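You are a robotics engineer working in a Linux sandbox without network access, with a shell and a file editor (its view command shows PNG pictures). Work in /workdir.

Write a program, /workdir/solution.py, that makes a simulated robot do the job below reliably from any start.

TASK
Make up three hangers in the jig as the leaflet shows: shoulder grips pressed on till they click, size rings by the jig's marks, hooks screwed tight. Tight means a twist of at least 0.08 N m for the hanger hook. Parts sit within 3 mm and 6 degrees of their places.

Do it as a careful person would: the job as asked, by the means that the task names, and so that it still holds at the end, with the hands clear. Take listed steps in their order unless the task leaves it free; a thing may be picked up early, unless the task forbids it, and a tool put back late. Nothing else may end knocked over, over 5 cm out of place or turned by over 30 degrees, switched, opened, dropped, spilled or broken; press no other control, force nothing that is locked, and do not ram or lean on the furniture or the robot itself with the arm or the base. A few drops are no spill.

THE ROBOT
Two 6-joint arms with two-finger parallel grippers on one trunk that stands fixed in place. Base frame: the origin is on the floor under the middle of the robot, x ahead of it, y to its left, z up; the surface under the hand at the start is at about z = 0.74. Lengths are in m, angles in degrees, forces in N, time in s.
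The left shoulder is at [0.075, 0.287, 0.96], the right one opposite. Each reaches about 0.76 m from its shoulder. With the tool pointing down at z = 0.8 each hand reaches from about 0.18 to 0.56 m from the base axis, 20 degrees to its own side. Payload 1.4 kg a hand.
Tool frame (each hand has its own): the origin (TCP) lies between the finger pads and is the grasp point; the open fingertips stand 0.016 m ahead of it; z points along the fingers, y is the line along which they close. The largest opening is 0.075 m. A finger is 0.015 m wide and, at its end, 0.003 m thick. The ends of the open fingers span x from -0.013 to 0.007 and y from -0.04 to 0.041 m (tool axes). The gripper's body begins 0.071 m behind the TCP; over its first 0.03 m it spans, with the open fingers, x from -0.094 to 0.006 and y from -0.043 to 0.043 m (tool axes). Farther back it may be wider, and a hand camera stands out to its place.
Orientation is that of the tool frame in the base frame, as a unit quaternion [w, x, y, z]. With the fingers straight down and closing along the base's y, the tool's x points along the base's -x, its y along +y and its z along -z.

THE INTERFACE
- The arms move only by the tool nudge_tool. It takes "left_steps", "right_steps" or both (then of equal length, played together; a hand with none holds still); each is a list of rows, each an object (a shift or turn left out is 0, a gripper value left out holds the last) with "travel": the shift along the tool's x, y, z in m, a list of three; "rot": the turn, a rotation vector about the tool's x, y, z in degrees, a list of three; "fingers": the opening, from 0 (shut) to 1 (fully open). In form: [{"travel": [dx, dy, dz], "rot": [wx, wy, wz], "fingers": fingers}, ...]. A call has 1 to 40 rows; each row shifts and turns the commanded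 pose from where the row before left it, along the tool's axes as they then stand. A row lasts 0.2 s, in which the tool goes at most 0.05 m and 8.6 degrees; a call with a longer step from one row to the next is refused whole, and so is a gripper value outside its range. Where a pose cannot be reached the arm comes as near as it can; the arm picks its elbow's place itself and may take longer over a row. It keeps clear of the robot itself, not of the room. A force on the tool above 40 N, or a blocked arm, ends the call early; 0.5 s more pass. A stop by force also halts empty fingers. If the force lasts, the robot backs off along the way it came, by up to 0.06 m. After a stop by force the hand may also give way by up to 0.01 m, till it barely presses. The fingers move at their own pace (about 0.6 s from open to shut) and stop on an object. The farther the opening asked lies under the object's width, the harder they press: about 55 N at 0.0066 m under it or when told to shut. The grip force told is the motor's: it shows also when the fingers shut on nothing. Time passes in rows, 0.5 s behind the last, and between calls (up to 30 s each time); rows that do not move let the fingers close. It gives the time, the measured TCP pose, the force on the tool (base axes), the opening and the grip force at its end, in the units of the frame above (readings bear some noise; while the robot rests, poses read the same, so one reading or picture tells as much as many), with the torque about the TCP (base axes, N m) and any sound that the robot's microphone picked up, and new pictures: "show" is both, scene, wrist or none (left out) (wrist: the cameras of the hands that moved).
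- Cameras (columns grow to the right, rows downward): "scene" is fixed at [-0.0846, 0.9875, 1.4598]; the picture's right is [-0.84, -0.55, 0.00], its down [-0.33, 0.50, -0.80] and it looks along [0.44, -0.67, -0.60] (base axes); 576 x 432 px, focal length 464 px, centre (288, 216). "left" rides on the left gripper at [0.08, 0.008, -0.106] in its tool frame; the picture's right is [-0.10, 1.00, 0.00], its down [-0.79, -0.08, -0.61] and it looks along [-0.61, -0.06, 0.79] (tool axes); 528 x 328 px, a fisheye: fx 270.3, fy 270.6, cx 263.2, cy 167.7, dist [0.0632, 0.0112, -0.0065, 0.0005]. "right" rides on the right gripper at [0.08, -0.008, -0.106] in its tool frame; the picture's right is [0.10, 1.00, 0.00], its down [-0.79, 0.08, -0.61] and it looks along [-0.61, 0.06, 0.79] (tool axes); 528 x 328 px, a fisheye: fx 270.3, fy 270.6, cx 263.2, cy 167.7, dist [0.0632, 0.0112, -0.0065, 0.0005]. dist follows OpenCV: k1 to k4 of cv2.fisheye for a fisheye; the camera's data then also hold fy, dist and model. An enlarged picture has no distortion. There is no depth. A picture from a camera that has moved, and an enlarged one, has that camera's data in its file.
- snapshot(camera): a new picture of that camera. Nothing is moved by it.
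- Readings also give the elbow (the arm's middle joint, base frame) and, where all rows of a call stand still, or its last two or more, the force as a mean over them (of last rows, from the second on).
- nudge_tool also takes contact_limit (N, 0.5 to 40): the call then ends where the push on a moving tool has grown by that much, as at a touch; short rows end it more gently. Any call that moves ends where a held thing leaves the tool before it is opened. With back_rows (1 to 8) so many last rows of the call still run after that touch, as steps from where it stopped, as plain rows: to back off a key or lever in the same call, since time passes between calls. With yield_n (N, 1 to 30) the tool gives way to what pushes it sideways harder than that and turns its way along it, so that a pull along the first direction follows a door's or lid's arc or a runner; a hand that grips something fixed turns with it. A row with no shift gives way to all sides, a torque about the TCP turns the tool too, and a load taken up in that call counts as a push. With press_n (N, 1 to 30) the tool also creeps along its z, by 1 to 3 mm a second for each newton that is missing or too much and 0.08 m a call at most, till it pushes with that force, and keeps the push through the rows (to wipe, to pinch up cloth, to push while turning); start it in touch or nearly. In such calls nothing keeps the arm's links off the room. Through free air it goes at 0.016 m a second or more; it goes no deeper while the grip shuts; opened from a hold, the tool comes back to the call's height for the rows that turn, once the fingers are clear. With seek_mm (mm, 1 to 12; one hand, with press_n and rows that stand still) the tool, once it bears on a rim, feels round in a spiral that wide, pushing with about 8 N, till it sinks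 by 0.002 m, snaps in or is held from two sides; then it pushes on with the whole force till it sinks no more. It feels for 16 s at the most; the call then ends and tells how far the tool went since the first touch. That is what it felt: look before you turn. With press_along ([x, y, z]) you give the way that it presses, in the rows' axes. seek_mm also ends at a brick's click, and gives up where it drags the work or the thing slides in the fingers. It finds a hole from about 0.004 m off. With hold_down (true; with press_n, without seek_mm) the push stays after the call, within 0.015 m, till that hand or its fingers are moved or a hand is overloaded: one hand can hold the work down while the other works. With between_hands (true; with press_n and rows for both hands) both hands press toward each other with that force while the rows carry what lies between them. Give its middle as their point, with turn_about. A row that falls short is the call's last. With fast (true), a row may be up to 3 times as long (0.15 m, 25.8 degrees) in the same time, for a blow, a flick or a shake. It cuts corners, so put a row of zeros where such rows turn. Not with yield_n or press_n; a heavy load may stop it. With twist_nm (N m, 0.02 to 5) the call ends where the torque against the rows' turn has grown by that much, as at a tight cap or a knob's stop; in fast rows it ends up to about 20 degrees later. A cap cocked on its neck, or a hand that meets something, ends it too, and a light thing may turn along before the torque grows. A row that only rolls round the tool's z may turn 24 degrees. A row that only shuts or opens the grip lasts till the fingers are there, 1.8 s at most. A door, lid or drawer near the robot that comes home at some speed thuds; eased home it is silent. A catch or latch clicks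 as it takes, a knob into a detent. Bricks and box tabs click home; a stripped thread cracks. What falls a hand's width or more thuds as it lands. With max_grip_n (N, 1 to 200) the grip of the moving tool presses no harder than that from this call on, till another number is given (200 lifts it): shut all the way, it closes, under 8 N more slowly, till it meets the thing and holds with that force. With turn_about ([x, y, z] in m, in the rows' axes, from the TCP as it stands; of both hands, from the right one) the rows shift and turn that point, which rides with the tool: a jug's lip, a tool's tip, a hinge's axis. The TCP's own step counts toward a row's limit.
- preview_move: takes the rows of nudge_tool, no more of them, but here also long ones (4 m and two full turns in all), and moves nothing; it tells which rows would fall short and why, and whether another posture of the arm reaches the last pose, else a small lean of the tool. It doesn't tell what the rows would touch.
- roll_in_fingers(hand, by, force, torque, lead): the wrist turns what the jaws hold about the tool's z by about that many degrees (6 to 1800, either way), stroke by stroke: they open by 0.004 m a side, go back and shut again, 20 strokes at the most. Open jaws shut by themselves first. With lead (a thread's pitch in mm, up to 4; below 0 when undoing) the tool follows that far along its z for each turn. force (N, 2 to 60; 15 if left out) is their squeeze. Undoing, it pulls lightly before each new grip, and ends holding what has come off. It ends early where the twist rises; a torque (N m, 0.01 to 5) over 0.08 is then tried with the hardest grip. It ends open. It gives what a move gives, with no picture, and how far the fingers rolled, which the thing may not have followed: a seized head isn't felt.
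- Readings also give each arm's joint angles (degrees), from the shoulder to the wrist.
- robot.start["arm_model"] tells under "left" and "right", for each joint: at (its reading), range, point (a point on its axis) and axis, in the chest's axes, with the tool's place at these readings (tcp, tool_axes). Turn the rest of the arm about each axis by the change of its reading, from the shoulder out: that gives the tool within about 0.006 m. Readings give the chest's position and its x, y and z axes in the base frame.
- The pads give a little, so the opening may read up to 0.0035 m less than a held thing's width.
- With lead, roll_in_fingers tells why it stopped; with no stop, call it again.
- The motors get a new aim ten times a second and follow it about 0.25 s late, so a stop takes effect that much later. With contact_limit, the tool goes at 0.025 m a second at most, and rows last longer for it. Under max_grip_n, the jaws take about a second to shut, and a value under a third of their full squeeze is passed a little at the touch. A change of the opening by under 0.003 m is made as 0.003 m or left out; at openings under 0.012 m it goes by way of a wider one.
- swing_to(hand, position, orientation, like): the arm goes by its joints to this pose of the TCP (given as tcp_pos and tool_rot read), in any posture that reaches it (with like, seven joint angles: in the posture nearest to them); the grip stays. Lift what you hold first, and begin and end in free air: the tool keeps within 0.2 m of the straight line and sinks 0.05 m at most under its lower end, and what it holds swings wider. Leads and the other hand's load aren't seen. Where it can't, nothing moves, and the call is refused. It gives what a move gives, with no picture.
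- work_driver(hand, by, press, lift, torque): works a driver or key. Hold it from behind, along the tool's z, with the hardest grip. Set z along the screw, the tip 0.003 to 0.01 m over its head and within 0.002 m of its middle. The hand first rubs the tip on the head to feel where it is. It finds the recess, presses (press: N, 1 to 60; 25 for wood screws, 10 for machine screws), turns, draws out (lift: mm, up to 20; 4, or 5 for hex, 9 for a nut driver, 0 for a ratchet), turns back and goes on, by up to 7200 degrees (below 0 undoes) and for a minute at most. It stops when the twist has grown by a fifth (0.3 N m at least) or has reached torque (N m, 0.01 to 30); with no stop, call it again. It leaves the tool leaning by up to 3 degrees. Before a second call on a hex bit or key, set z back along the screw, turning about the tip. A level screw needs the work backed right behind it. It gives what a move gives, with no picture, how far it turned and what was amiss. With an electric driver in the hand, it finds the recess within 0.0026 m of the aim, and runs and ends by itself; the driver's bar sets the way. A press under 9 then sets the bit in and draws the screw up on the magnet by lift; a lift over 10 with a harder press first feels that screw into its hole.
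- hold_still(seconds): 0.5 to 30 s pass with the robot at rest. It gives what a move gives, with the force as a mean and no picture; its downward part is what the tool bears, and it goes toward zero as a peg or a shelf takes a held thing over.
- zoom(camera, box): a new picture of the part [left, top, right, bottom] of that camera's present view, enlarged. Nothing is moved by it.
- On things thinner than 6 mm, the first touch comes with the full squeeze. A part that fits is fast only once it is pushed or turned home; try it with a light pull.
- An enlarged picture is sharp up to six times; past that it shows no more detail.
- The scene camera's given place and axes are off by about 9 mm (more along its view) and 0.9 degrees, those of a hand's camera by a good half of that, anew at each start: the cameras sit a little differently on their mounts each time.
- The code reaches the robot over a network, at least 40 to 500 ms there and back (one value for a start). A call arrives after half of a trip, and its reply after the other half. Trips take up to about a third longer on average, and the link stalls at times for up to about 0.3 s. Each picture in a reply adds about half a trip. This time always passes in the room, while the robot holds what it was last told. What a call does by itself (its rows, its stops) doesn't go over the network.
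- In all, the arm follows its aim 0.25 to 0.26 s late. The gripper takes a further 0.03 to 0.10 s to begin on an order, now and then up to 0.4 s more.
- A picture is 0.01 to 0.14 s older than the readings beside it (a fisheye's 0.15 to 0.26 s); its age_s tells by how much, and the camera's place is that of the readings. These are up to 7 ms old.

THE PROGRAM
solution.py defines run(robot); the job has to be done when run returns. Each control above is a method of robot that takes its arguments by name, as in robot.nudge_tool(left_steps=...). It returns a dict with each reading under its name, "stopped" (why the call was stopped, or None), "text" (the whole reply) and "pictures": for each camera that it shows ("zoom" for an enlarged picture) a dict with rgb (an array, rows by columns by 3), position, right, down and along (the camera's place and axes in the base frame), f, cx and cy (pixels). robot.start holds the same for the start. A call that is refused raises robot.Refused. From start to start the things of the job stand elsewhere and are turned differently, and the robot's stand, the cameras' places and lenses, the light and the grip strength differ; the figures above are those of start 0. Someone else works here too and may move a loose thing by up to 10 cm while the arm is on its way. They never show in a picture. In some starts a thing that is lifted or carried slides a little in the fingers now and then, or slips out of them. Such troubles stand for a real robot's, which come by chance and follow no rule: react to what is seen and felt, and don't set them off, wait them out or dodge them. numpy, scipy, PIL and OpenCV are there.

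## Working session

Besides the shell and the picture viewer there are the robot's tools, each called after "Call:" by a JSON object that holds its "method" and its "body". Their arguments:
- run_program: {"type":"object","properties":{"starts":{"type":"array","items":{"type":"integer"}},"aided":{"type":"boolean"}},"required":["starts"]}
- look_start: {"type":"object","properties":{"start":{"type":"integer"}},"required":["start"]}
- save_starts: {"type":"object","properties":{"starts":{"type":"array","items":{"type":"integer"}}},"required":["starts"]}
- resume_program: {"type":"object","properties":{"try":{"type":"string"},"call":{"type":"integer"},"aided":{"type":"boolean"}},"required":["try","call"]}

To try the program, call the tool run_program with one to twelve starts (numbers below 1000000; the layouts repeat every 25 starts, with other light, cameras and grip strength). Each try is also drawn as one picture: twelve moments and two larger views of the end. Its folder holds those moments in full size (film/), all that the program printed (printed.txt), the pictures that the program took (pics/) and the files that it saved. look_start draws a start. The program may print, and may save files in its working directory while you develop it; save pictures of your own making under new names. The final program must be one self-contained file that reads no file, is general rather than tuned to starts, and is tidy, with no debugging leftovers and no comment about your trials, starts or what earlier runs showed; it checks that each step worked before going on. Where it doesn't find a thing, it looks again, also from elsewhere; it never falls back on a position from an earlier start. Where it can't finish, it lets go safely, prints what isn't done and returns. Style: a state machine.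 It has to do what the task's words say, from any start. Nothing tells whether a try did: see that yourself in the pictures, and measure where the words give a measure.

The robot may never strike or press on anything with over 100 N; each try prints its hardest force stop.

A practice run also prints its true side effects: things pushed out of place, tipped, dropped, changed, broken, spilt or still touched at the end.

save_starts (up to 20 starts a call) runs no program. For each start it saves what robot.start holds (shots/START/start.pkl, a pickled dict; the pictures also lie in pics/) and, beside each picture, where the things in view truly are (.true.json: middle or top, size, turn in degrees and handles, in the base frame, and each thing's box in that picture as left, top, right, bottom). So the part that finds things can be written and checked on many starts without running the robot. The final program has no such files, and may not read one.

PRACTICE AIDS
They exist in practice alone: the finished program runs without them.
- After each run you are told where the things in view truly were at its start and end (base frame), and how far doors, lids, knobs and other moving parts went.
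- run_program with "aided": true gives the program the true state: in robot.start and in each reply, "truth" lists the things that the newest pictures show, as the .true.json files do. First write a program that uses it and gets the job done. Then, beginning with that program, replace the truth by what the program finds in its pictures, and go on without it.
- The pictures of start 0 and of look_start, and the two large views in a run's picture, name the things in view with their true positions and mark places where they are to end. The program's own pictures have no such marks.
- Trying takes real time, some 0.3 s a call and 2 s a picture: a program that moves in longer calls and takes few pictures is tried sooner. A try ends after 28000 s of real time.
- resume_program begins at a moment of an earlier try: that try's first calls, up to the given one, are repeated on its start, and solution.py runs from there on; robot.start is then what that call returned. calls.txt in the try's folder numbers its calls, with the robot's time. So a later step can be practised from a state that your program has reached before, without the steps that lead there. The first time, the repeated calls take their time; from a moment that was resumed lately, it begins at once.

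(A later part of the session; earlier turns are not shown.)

```bash
cd /workdir && ls && wc -l src/* dev/*.py
```

```text
build.py
dev
m2.png
pics
runs
shots
solution.py
src
src_old5
start0
tab.py
   186 src/a_geometry.py
   326 src/b_vision.py
   127 src/c_parts.py
    82 src/d_calibration.py
   242 src/e_arm.py
    94 src/f_finding.py
   196 src/g_cell.py
   159 src/h_planning.py
    67 src/i_handling.py
  1413 dev/_all.py
    42 dev/base0.py
    93 dev/bundle.py
    29 dev/cam.py
    49 dev/edge.py
    66 dev/h.py
    10 dev/jigm.py
    32 dev/kin0.py
    23 dev/lib.py
    14 dev/mont.py
     5 dev/om.py
    45 dev/pfit.py
    12 dev/plot.py
     8 dev/t1.py
     9 dev/t10.py
     5 dev/t11.py
    24 dev/t12.py
    28 dev/t13.py
    26 dev/t14.py
     8 dev/t15.py
    25 dev/t16.py
    25 dev/t17.py
    27 dev/t18.py
    16 dev/t19.py
    21 dev/t2.py
    24 dev/t20.py
    19 dev/t21.py
    10 dev/t22.py
    22 dev/t23.py
    13 dev/t24.py
    10 dev/t25.py
    16 dev/t26.py
    26 dev/t27.py
     9 dev/t28.py
    13 dev/t29.py
    46 dev/t3.py
    15 dev/t30.py
     5 dev/t31.py
    12 dev/t32.py
    11 dev/t33.py
    12 dev/t34.py
     9 dev/t35.py
     8 dev/t36.py
     7 dev/t37.py
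     8 dev/t38.py
    17 dev/t39.py
    35 dev/t4.py
    19 dev/t40.py
    15 dev/t41.py
     9 dev/t42.py
    34 dev/t5.py
    14 dev/t6.py
    35 dev/t7.py
     9 dev/t8.py
     3 dev/t9.py
    10 dev/truthcell.py
    11 dev/x1.py
    26 dev/x10.py
     4 dev/x2.py
    29 dev/x3.py
    42 dev/x4.py
     6 dev/x5.py
    18 dev/x6.py
    48 dev/x7.py
    24 dev/x8.py
    22 dev/x9.py
  4259 total
```

```bash
cd /workdir && cat src/a_geometry.py src/b_vision.py
```

```text
import collections
import enum
import functools
import itertools

import cv2
import numpy as np
from scipy.sparse.csgraph import dijkstra
from scipy.spatial import ConvexHull
from scipy.spatial.transform import Rotation

MM = 0.001
DEG = np.pi / 180
MM_DEG = np.array([MM, MM, MM, DEG, DEG, DEG])


# ---------------------------------------------------------------- poses

def unit(v):
    v = np.asarray(v, float)
    return v / (np.linalg.norm(v, axis=-1, keepdims=True) + 1e-12)


def rx(deg):
    c, s = np.cos(deg * DEG), np.sin(deg * DEG)
    return np.array([[1, 0, 0, 0], [0, c, -s, 0], [0, s, c, 0], [0, 0, 0, 1.0]])


def ry(deg):
    c, s = np.cos(deg * DEG), np.sin(deg * DEG)
    return np.array([[c, 0, s, 0], [0, 1, 0, 0], [-s, 0, c, 0], [0, 0, 0, 1.0]])


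def rz(deg):
    c, s = np.cos(deg * DEG), np.sin(deg * DEG)
    return np.array([[c, -s, 0, 0], [s, c, 0, 0], [0, 0, 1, 0], [0, 0, 0, 1.0]])


def shift(x=0.0, y=0.0, z=0.0):
    pose = np.eye(4)
    pose[:3, 3] = x, y, z
    return pose


def inverse(pose):
    out = np.eye(4)
    out[:3, :3] = pose[:3, :3].T
    out[:3, 3] = -pose[:3, :3].T @ pose[:3, 3]
    return out


def carry(pose, points):
    return np.asarray(points, float) @ pose[:3, :3].T + pose[:3, 3]


def from_step(step):
    """Pose of a step: a shift (m) and a rotation vector (rad)."""
    pose = shift(*step[:3])
    pose[:3, :3] = cv2.Rodrigues(np.array(step[3:], float))[0]
    return pose


def step_between(a, b):
    """The step that leads from pose a to pose b, in the axes of a."""
    pose = inverse(a) @ b
    return np.r_[pose[:3, 3], Rotation.from_matrix(pose[:3, :3]).as_rotvec()]


def step_map(pose):
    """Turns a small step in a pose's axes into the same motion in its parent's axes."""
    turn, place = pose[:3, :3], pose[:3, 3]
    return np.block([[turn, np.cross(place, turn.T).T], [np.zeros((3, 3)), turn]])


def raised(pose, height):
    return shift(z=height) @ pose


def levelled(pose):
    """The upright pose with the same place and heading."""
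    return shift(*pose[:3, 3]) @ rz(heading(pose[:3, 0]))


def spread(sizes, about=np.eye(4)):
    """The covariance of a step with these doubts (mm, degrees) along the axes of a pose."""
    return step_map(about) @ np.diag((np.array(sizes) * MM_DEG) ** 2) @ step_map(about).T


def aimed(azimuth, tilt):
    """Tool axes: fingers down, then leaning out toward the azimuth with the camera trailing."""
    return rz(azimuth) @ ry(180 - tilt)


def heading(axis):
    return np.arctan2(axis[1], axis[0]) / DEG


def wrap(deg, period=360):
    return (deg + period / 2) % period - period / 2


def angle_between(a, b):
    return np.arccos(np.clip(unit(a) @ unit(b), -1, 1)) / DEG


# ---------------------------------------------------------------- arm kinematics

SIDE = {'left': 1, 'right': -1}
JOINT_LOW = np.array([-148, -88, 2, -88, 2, -118.0])
JOINT_HIGH = np.array([173, 118, 175, 88, 178, 118.0])
SHOULDER_OUT, UPPER_ARM, FOREARM, FOREARM_OFF = 0.02, 0.264, 0.245, 0.06
WRIST, HAND, HAND_OFF = 0.07404, 0.16625, 0.044
LINK_MASSES = ((1, 1.3, (0, 0, 0.13)), (2, 1.0, (-0.04, 0, 0.12)), (3, 0.45, (0, 0, 0.05)),
               (4, 0.4, (0, 0, 0.02)), (5, 0.7, (-0.04, 0, -0.09)))


def arm_base(hand):
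    return np.array([0.06, 0.3 * SIDE[hand], 0.96])


def link_poses(q, hand):
    """Poses of the six links; the last one is the tool frame."""
    s = SIDE[hand]
    steps = (shift(*arm_base(hand)) @ rz(-s * q[0]),
             shift(SHOULDER_OUT) @ ry(q[1]),
             shift(z=UPPER_ARM) @ ry(q[2]),
             shift(-FOREARM_OFF, 0, FOREARM) @ ry(q[3]),
             shift(z=WRIST) @ rx(-s * (q[4] - 90)),
             shift(z=HAND) @ rz(-s * q[5]) @ shift(HAND_OFF))
    return list(itertools.accumulate(steps, np.matmul))


def forward(q, hand):
    return link_poses(q, hand)[-1]


def joints_for(poses, hand):
    """Joint angles (degrees) that give a tool pose, or each of an array of them; NaN where out of reach."""
    s = SIDE[hand]
    across, ahead = poses[..., :3, 0], poses[..., :3, 2]
    wrist = poses[..., :3, 3] - HAND_OFF * across - HAND * ahead - arm_base(hand)
    pan = np.arctan2(wrist[..., 1], wrist[..., 0])
    outward = np.stack([np.cos(pan), np.sin(pan), 0 * pan], -1)
    sideways = np.stack([-np.sin(pan), np.cos(pan), 0 * pan], -1)
    pitch = np.arctan2((ahead * outward).sum(-1), ahead[..., 2]) % (2 * np.pi)
    lean = np.arcsin(np.clip(-(ahead * sideways).sum(-1), -1, 1))
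    unrolled = unit(np.cross(sideways, ahead))
    roll = np.arctan2((across * np.cross(ahead, unrolled)).sum(-1), (across * unrolled).sum(-1))
    out = np.hypot(wrist[..., 0], wrist[..., 1]) - SHOULDER_OUT - WRIST * np.sin(pitch)
    up = wrist[..., 2] - WRIST * np.cos(pitch)
    fore = np.hypot(FOREARM, FOREARM_OFF)
    c = (out * out + up * up - UPPER_ARM ** 2 - fore ** 2) / (2 * UPPER_ARM * fore)
    bend = np.where(abs(c) <= 1, np.arccos(np.clip(c, -1, 1)), np.nan)
    shoulder = np.arctan2(out, up) - np.arctan2(fore * np.sin(bend), UPPER_ARM + fore * c)
    elbow = bend + np.arctan2(FOREARM_OFF, FOREARM)
    q = np.stack([-s * pan, shoulder, elbow, pitch - shoulder - elbow, np.pi / 2 - s * lean, -s * roll], -1)
    return q / DEG + 0 * bend[..., None]


def strain(q):
    """How awkward a posture is: 0 is easy, infinite is out of reach or at a joint's end."""
    room = np.minimum(q - JOINT_LOW, JOINT_HIGH - q)
    room[..., 4] = 0.6 * room[..., 4]
    cost = (np.clip(1 - room / 40, 0, 1) ** 2).sum(-1) + (np.maximum(54 - q[..., 2], 0) / 13) ** 2
    return np.where((room.min(-1) > 5) & (q[..., 2] > 32), cost, np.inf)


def jacobian(q, hand, point=None):
    """Velocity (m) of a point that rides with the tool, and turn (rad), per degree of each joint."""
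    links, s = link_poses(q, hand), SIDE[hand]
    point = links[5][:3, 3] if point is None else point
    links[5] = links[5] @ shift(-HAND_OFF)
    axes = np.array([sign * link[:3, k] for link, k, sign in zip(links, (2, 1, 1, 1, 0, 2), (-s, 1, 1, 1, -s, -s))])
    arms = point - np.array([link[:3, 3] for link in links])
    return np.vstack([np.cross(axes, arms).T, axes.T]) * DEG


def gravity_torques(q, hand):
    links, torques = link_poses(q, hand), np.zeros(6)
    axes = {1: links[1][:3, 1], 2: links[2][:3, 1], 3: links[3][:3, 1], 4: -SIDE[hand] * links[4][:3, 0]}
    for k, mass, middle in LINK_MASSES:
        centre = carry(links[k], middle)
        for j in range(1, min(k, 4) + 1):
            lever = centre - links[j][:3, 3]
            torques[j] -= 9.81 * mass * (axes[j][0] * lever[1] - axes[j][1] * lever[0])
    return torques
# ---------------------------------------------------------------- pictures

# Tests on the logarithms of red, green and blue, each taken against that of the bare table.
COLOURS = {'pale': lambda r, g, b: (b - r > 0.11) & (abs(r - g) < 0.35) & (g > -0.9),
           'brown': lambda r, g, b: (r - g > 0.08) & (r - g < 0.65) & (g < -0.35) & (b - g > -0.45),
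           'brass': lambda r, g, b: (b - g < -0.25) & (r - g > -0.3) & (r - g < 0.45),
           'yellow': lambda r, g, b: (b - g < -0.35) & (abs(r - g) < 0.3) & (g > -0.9),
           'green': lambda r, g, b: r - g < -0.45,
           'red': lambda r, g, b: r - g > 0.65}


class View:
    """One picture with its lens; `pose` is where the camera is taken to be, `tone` how the table looks to it."""

    def __init__(self, picture, tone=np.zeros(3)):
        self.rgb, self.tone = picture['rgb'], tone
        self.smooth = cv2.GaussianBlur(self.rgb.astype(np.float32), (0, 0), 0.8)
        u, _, v = np.linalg.svd(np.array([picture[k] for k in ('right', 'down', 'along')], float).T)
        self.pose = shift(*picture['position'])
        self.pose[:3, :3] = u @ v
        self.focal = np.array([picture['f'], picture.get('fy', picture['f'])])
        self.centre = np.array([picture['cx'], picture['cy']]) - 0.5
        self.dist = np.array(picture['dist']) if picture.get('model') == 'fisheye' else None

    def _stretch(self, theta):
        t2, k = theta * theta, self.dist
        return 1 + t2 * (k[0] + t2 * (k[1] + t2 * (k[2] + t2 * k[3])))

    def pixels(self, points):
        """Pixels of points given in the camera's frame."""
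        if self.dist is None:
            return points[..., :2] / np.maximum(points[..., 2:], 1e-4) * self.focal + self.centre
        radius = np.hypot(points[..., 0], points[..., 1]) + 1e-12
        theta = np.minimum(np.arctan2(radius, points[..., 2]), 1.6)
        return points[..., :2] * (theta * self._stretch(theta) / radius)[..., None] * self.focal + self.centre

    def project(self, points):
        return self.pixels(carry(inverse(self.pose), points))

    def rays(self, pixels):
        flat = (np.asarray(pixels, float) - self.centre) / self.focal
        if self.dist is None:
            local = np.concatenate([flat, np.ones_like(flat[..., :1])], -1)
        else:
            radius = np.linalg.norm(flat, axis=-1, keepdims=True) + 1e-12
            theta = radius
            for _ in range(6):
                theta = radius / self._stretch(theta)
            local = np.concatenate([flat * np.sin(theta) / radius, np.cos(theta)], -1)
        return unit(local) @ self.pose[:3, :3].T

    def on_level(self, pixels, z):
        rays = self.rays(pixels)
        return self.pose[:3, 3] + rays * (z - self.pose[2, 3]) / np.minimum(rays[..., 2:], -1e-3)

    def inside(self, pixels, margin=2):
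        size = np.array(self.rgb.shape[1::-1])
        return ((pixels >= margin) & (pixels <= size - 1 - margin)).all(-1)

    def sample(self, pixels, image=None):
        """Interpolated values at pixels of shape (n, m, 2)."""
        pixels = pixels.astype(np.float32)
        return cv2.remap(self.smooth if image is None else image, pixels[..., 0], pixels[..., 1],
                         cv2.INTER_LINEAR, borderMode=cv2.BORDER_REPLICATE)

    def shows(self, colour, pixels):
        """Which pixels, of shape (n, m, 2), have this colour."""
        return COLOURS[colour](*np.moveaxis(np.log(self.sample(pixels) + 6) - self.tone, 2, 0))


# ---------------------------------------------------------------- shapes

class Solid:
    """A convex body, as far as it hides things."""

    def __init__(self, corners):
        hull = ConvexHull(corners)
        self.corners, self.planes = hull.points[hull.vertices], np.unique(hull.equations.round(6), axis=0)
        self.middle = (self.corners.min(0) + self.corners.max(0)) / 2
        self.radius = np.linalg.norm(self.corners - self.middle, axis=1).max()

    def hides(self, eye, points, margin):
        """Which points lie behind the body, grown by the margin, as seen from the eye."""
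        back = eye - points
        along = np.clip(((self.middle - points) * back).sum(1) / (back * back).sum(1), 0, 1)
        near = np.linalg.norm(points + along[:, None] * back - self.middle, axis=1) < self.radius + abs(margin)
        out = np.zeros(len(points), bool)
        if near.any():
            height = points[near] @ self.planes[:, :3].T + self.planes[:, 3] - margin
            rate = back[near] @ self.planes[:, :3].T
            rate[rate == 0] = 1e-12
            enter = np.where(rate < 0, -height / rate, 0).max(1)
            leave = np.where(rate > 0, -height / rate, 1).min(1)
            out[near] = np.maximum(enter, 0) < np.minimum(leave, 1)
        return out

    def distance(self, points):
        """A lower bound of each point's distance from the body; negative inside."""
        return (points @ self.planes[:, :3].T + self.planes[:, 3]).max(-1)


def extrude(outline, axis, low, high):
    """Corners (m) of an outline (mm) drawn out along an axis."""
    outline = np.array(outline, float)
    return np.vstack([np.insert(outline, axis, end, 1) for end in (low, high)]) * MM


def rectangle(a0, a1, b0, b1):
    return [(a0, b0), (a1, b0), (a1, b1), (a0, b1)]


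def block(x0, x1, y0, y1, z0, z1):
    return extrude(rectangle(x0, x1, y0, y1), 2, z0, z1)


def rounded(corners, radius):
    """Corners of a body grown all round by a radius (mm)."""
    return (corners[:, None] + np.vstack([np.eye(3), -np.eye(3)]) * radius * MM).reshape(-1, 3)


def prism_edges(corners, radius=0.0):
    n = len(corners) // 2
    pairs = [(i + k, (i + 1) % n + k) for k in (0, n) for i in range(n)] + [(i, i + n) for i in range(n)]
    return [(corners[a], corners[b], radius * MM) for a, b in pairs]


def disc(radius, sides=24):
    turns = np.arange(sides) * 2 * np.pi / sides
    return radius * np.c_[np.cos(turns), np.sin(turns)]


def path_edges(points, radius=0.0):
    """Edges along a path (mm). With a radius they are round rods, which show their two flanks."""
    points = np.array(points, float) * MM
    return [(a, b, radius * MM) for a, b in zip(points[:-1], points[1:])]


def rim(radius, z):
    points = np.insert(disc(radius, 36), 2, z, 1)
    return path_edges(np.vstack([points, points[:1]]))


class Shape:
    """A thing's solids and the edges that it shows in a picture."""

    def __init__(self, solids, edges=(), spacing=2 * MM):
        self.solids = [Solid(corners) for corners in solids]
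        self.corners = np.vstack([solid.corners for solid in self.solids])
        self.core = np.vstack([0.7 * solid.corners + 0.3 * solid.middle for solid in self.solids])
        rows = [np.zeros((0, 7))]
        for a, b, radius in edges:
            count = max(1, int(round(np.linalg.norm(b - a) / spacing)))
            points = a + (b - a) * ((np.arange(count) + 0.5) / count)[:, None]
            rows += [np.c_[points, np.tile([*unit(b - a), flank], (count, 1))] for flank in {radius, -radius}]
        rows = np.vstack(rows)
        self.points, self.tangents, self.flanks = rows[:, :3], rows[:, 3:6], rows[:, 6:]
        both = np.vstack([self.corners, self.points])
        self.low, self.high = both.min(0), both.max(0)
        self.middle, self.radius = (self.low + self.high) / 2, np.linalg.norm(self.high - self.low) / 2

    def distance(self, points, most):
        """A lower bound of the least distance of these points from the solids, capped at `most`."""
        near = points[((points > self.low - most) & (points < self.high + most)).all(1)]
        return min([most] + [solid.distance(near).min() for solid in self.solids if len(near)])

    def hides(self, eye, points, margin):
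        out = np.zeros(len(points), bool)
        for solid in self.solids:
            out |= solid.hides(eye, points, margin)
        return out

    def edge_points(self, eye):
        return self.points + self.flanks * unit(np.cross(self.tangents, eye - self.points))

    def outline(self, eye):
        """Edge points and their directions that an eye (in the thing's frame) sees."""
        points = self.edge_points(eye)
        seen = ~self.hides(eye, points, -0.15 * MM)
        return points[seen], self.tangents[seen]


def separation(shape, pose, other, other_pose, most):
    """How far apart two placed shapes are, capped at `most`."""
    between = inverse(other_pose) @ pose
    if np.linalg.norm(carry(between, shape.middle) - other.middle) > shape.radius + other.radius + most:
        return most
    return min(other.distance(carry(between, shape.points), most),
               shape.distance(carry(inverse(between), other.points), most))


def unhidden(view, points, screens, margin=0.7 * MM):
    """Which points are in the picture and not behind a screen, that is a (shape, pose)."""
    seen = view.inside(view.project(points), 4)
    for shape, pose in screens:
        back = inverse(pose)
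        seen[seen] = ~shape.hides(carry(back, view.pose[:3, 3]), carry(back, points[seen]), margin)
    return seen


# ---------------------------------------------------------------- fitting shapes to pictures

MODEL_ERROR, INDEPENDENT_EDGES = 0.12 * MM, 24


class Trace:
    """The edges of a picture that lie near a shape's outline."""

    def __init__(self, view, shape, pose, screens, reach, most=700):
        self.view, self.to_camera = view, inverse(view.pose)
        points, tangents = shape.outline(carry(inverse(pose), view.pose[:3, 3]))
        seen = np.flatnonzero(unhidden(view, carry(pose, points), screens))
        if len(seen) > most:
            seen = seen[np.linspace(0, len(seen) - 1, most).astype(int)]
        points, tangents = points[seen], tangents[seen]
        pixels = view.project(carry(pose, points))
        along = view.project(carry(pose, points + tangents * 1e-5)) - pixels
        length = np.linalg.norm(along, axis=1)
        keep = length > 0.25 * np.median(length) if len(length) else np.zeros(0, bool)
        self.points, self.pixels, along = points[keep], pixels[keep], unit(along[keep])
        self.normals = np.c_[-along[:, 1], along[:, 0]]
        self.offsets = self.strength = np.zeros((len(self.points), 1))
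        if len(self.points):
            self._find_edges(along, reach)

    def _find_edges(self, along, reach):
        steps = np.arange(-reach - 1.5, reach + 1.6, 0.5)
        line = self.pixels[:, None] + steps[:, None] * self.normals[:, None]
        strands = [self.view.sample(line + k * along[:, None]) for k in (-1.5, 0, 1.5)]
        profile = sum(strands) / 3
        across = np.linalg.norm(profile[:, 2:] - profile[:, :-2], axis=2)
        lengthwise = np.linalg.norm(strands[2] - strands[0], axis=2)[:, 2:-2] / 3
        before, here, after = across[:, :-2], across[:, 1:-1], across[:, 2:]
        peak = (here >= before) & (here > after) & (lengthwise < 0.6 * here)
        contrast = here / (0.5 * profile[:, 2:-2].mean(2) + 40)
        strength = np.where(peak, np.clip((contrast - 0.02) / 0.07, 0, 1), 0)
        offsets = steps[2:-2] + 0.25 * (after - before) / np.maximum(2 * here - before - after, 1e-3)
        best = np.argsort(-strength + 1e-3 * abs(steps[2:-2]), axis=1)[:, :6]
        self.offsets, self.strength = np.take_along_axis(offsets, best, 1), np.take_along_axis(strength, best, 1)

    def pull(self, pose, width):
        """Per point: how far the edge lies off (px), a weight, and the change per step of the pose."""
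        placed = self.to_camera @ pose
        local = carry(placed, self.points)
        pixels = self.view.pixels(local)
        gaps = self.offsets - ((pixels - self.pixels) * self.normals).sum(1)[:, None]
        likely = self.strength * np.exp(-0.5 * (gaps / width) ** 2)
        total = likely.sum(1) + 1e-9
        slope = np.stack([((self.view.pixels(local + 1e-6 * axis) - pixels) * self.normals).sum(1) * 1e6
                          for axis in placed[:3, :3].T], 1)
        return (likely * gaps).sum(1) / total, total / (total + 0.25), np.c_[slope, np.cross(self.points, slope)]


class Fit:
    """A shape's pose fitted to pictures, from a guess whose doubt is given per axis of the shape (m, rad)."""

    def __init__(self, shape, views, guess, doubt, screens=(), reaches=(8, 4, 2), start=None, most=700):
        doubt = np.asarray(doubt, float)
        prior = np.diag(doubt ** -2.0) if doubt.ndim == 1 else np.linalg.inv(doubt)
        self.pose = guess if start is None else start
        self.information, self.support, self.count = np.zeros((6, 6)), 0.0, 0
        for reach in reaches:
            traces = [Trace(view, shape, self.pose, screens, reach, most) for view in views]
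            self.count = sum(len(trace.points) for trace in traces)
            if self.count < 8:
                self.support = 0.0
                break
            for width in np.geomspace(reach / 2, max(reach / 5, 0.6), 4):
                gaps, weights, slopes = map(np.concatenate, zip(*(t.pull(self.pose, width) for t in traces)))
                noise = max(width / 2, 0.4) ** 2 + (MODEL_ERROR * np.linalg.norm(slopes[:, :3], axis=1)) ** 2
                weights = weights / (noise * max(1.0, weights.sum() / (INDEPENDENT_EDGES * len(views))))
                self.information = slopes.T @ (slopes * weights[:, None])
                pull = slopes.T @ (weights * gaps) - prior @ step_between(guess, self.pose)
                self.pose = self.pose @ from_step(np.linalg.solve(self.information + prior, pull))
            self.support = np.concatenate([t.pull(self.pose, 0.9)[1] for t in traces]).mean() / 0.8
        self.covariance, moved = np.linalg.inv(self.information + prior), step_between(guess, self.pose)
        self.surprise = moved @ prior @ moved


def best_shifts(view, shape, pose, screens, reach, count=3):
    """Shifts (px) of a shape's outline within the reach that lay it best on the picture's edges."""
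    trace = Trace(view, shape, pose, screens, 1, 400)
    if len(trace.points) < 8:
        return []
    light = 0.5 * view.smooth.mean(2) + 40
    gx, gy = (cv2.Sobel(view.smooth, cv2.CV_32F, a, b, scale=1 / 8) for a, b in ((1, 0), (0, 1)))
    bins = np.round(np.arctan2(trace.normals[:, 1], trace.normals[:, 0]) * 8 / np.pi).astype(int) % 8
    score = np.zeros((2 * reach + 1, 2 * reach + 1), np.float32)
    for k in np.unique(bins):
        c, s = np.float32(np.cos(k * np.pi / 8)), np.float32(np.sin(k * np.pi / 8))
        edge = np.linalg.norm(c * gx + s * gy, axis=2) - 1.5 * np.linalg.norm(c * gy - s * gx, axis=2)
        edge = cv2.dilate(np.clip((edge / light - 0.02) / 0.08, 0, 1), np.ones((3, 3)))
        edge = np.pad(cv2.GaussianBlur(edge, (0, 0), 1.2), reach, constant_values=edge.mean())
        for u, v in np.round(trace.pixels[bins == k]).astype(int):
            score += edge[v:v + 2 * reach + 1, u:u + 2 * reach + 1]
    rows, cols = np.nonzero(score == cv2.dilate(score, np.ones((9, 9))))
    order = np.argsort(-score[rows, cols])[:count]
    return [(trace.pixels.mean(0), np.array([cols[i], rows[i]]) - reach) for i in order]


def colour_share(views, thing, pose, screens):
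    """How much of a thing at this pose, as far as it is in sight, has the thing's colour."""
    points, hits = carry(pose, thing.shape.core), [[False]]
    for view in views:
        pixels = view.project(points[unhidden(view, points, screens)])
        hits += [view.shows(thing.colour, pixels[None])[0]] if len(pixels) else []
    return np.concatenate(hits).mean()


def search_fit(thing, views, guess, doubt, screens, starts=()):
    """The best Fit for a guess that may be many pixels off; the doubt is a covariance."""
    fits = [Fit(thing.shape, views, guess, doubt, screens, start=start) for start in (guess, *starts)]
    for view in views:
        eye = shift(*view.pose[:3, 3])
        distance = np.linalg.norm(carry(guess, thing.shape.middle) - eye[:3, 3])
        reach = int(np.clip(3 * np.sqrt(doubt.diagonal()[:3].max()) * view.focal[0] / distance, 8, 150))
        for middle, offset in best_shifts(view, thing.shape, guess, screens, reach):
            turn = np.cross(view.rays(middle), view.rays(middle + offset))
            start = eye @ from_step(np.r_[0, 0, 0, turn]) @ inverse(eye) @ guess
            fit = Fit(thing.shape, [view], guess, doubt, screens, (10, 6, 4, 2), start)
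            fits.append(fit if len(views) == 1 else Fit(thing.shape, views, guess, doubt, screens, start=fit.pose))
    most = max(fit.count for fit in fits) + 1
    for fit in fits:
        fit.share = colour_share(views, thing, fit.pose, screens)
        fit.score = fit.support * np.sqrt(fit.count / most) + 0.3 * fit.share - 0.006 * fit.surprise
        fit.good = fit.support > 0.5 and fit.count >= 30 and fit.share > 0.4
    return max(fits, key=lambda fit: fit.score)
```

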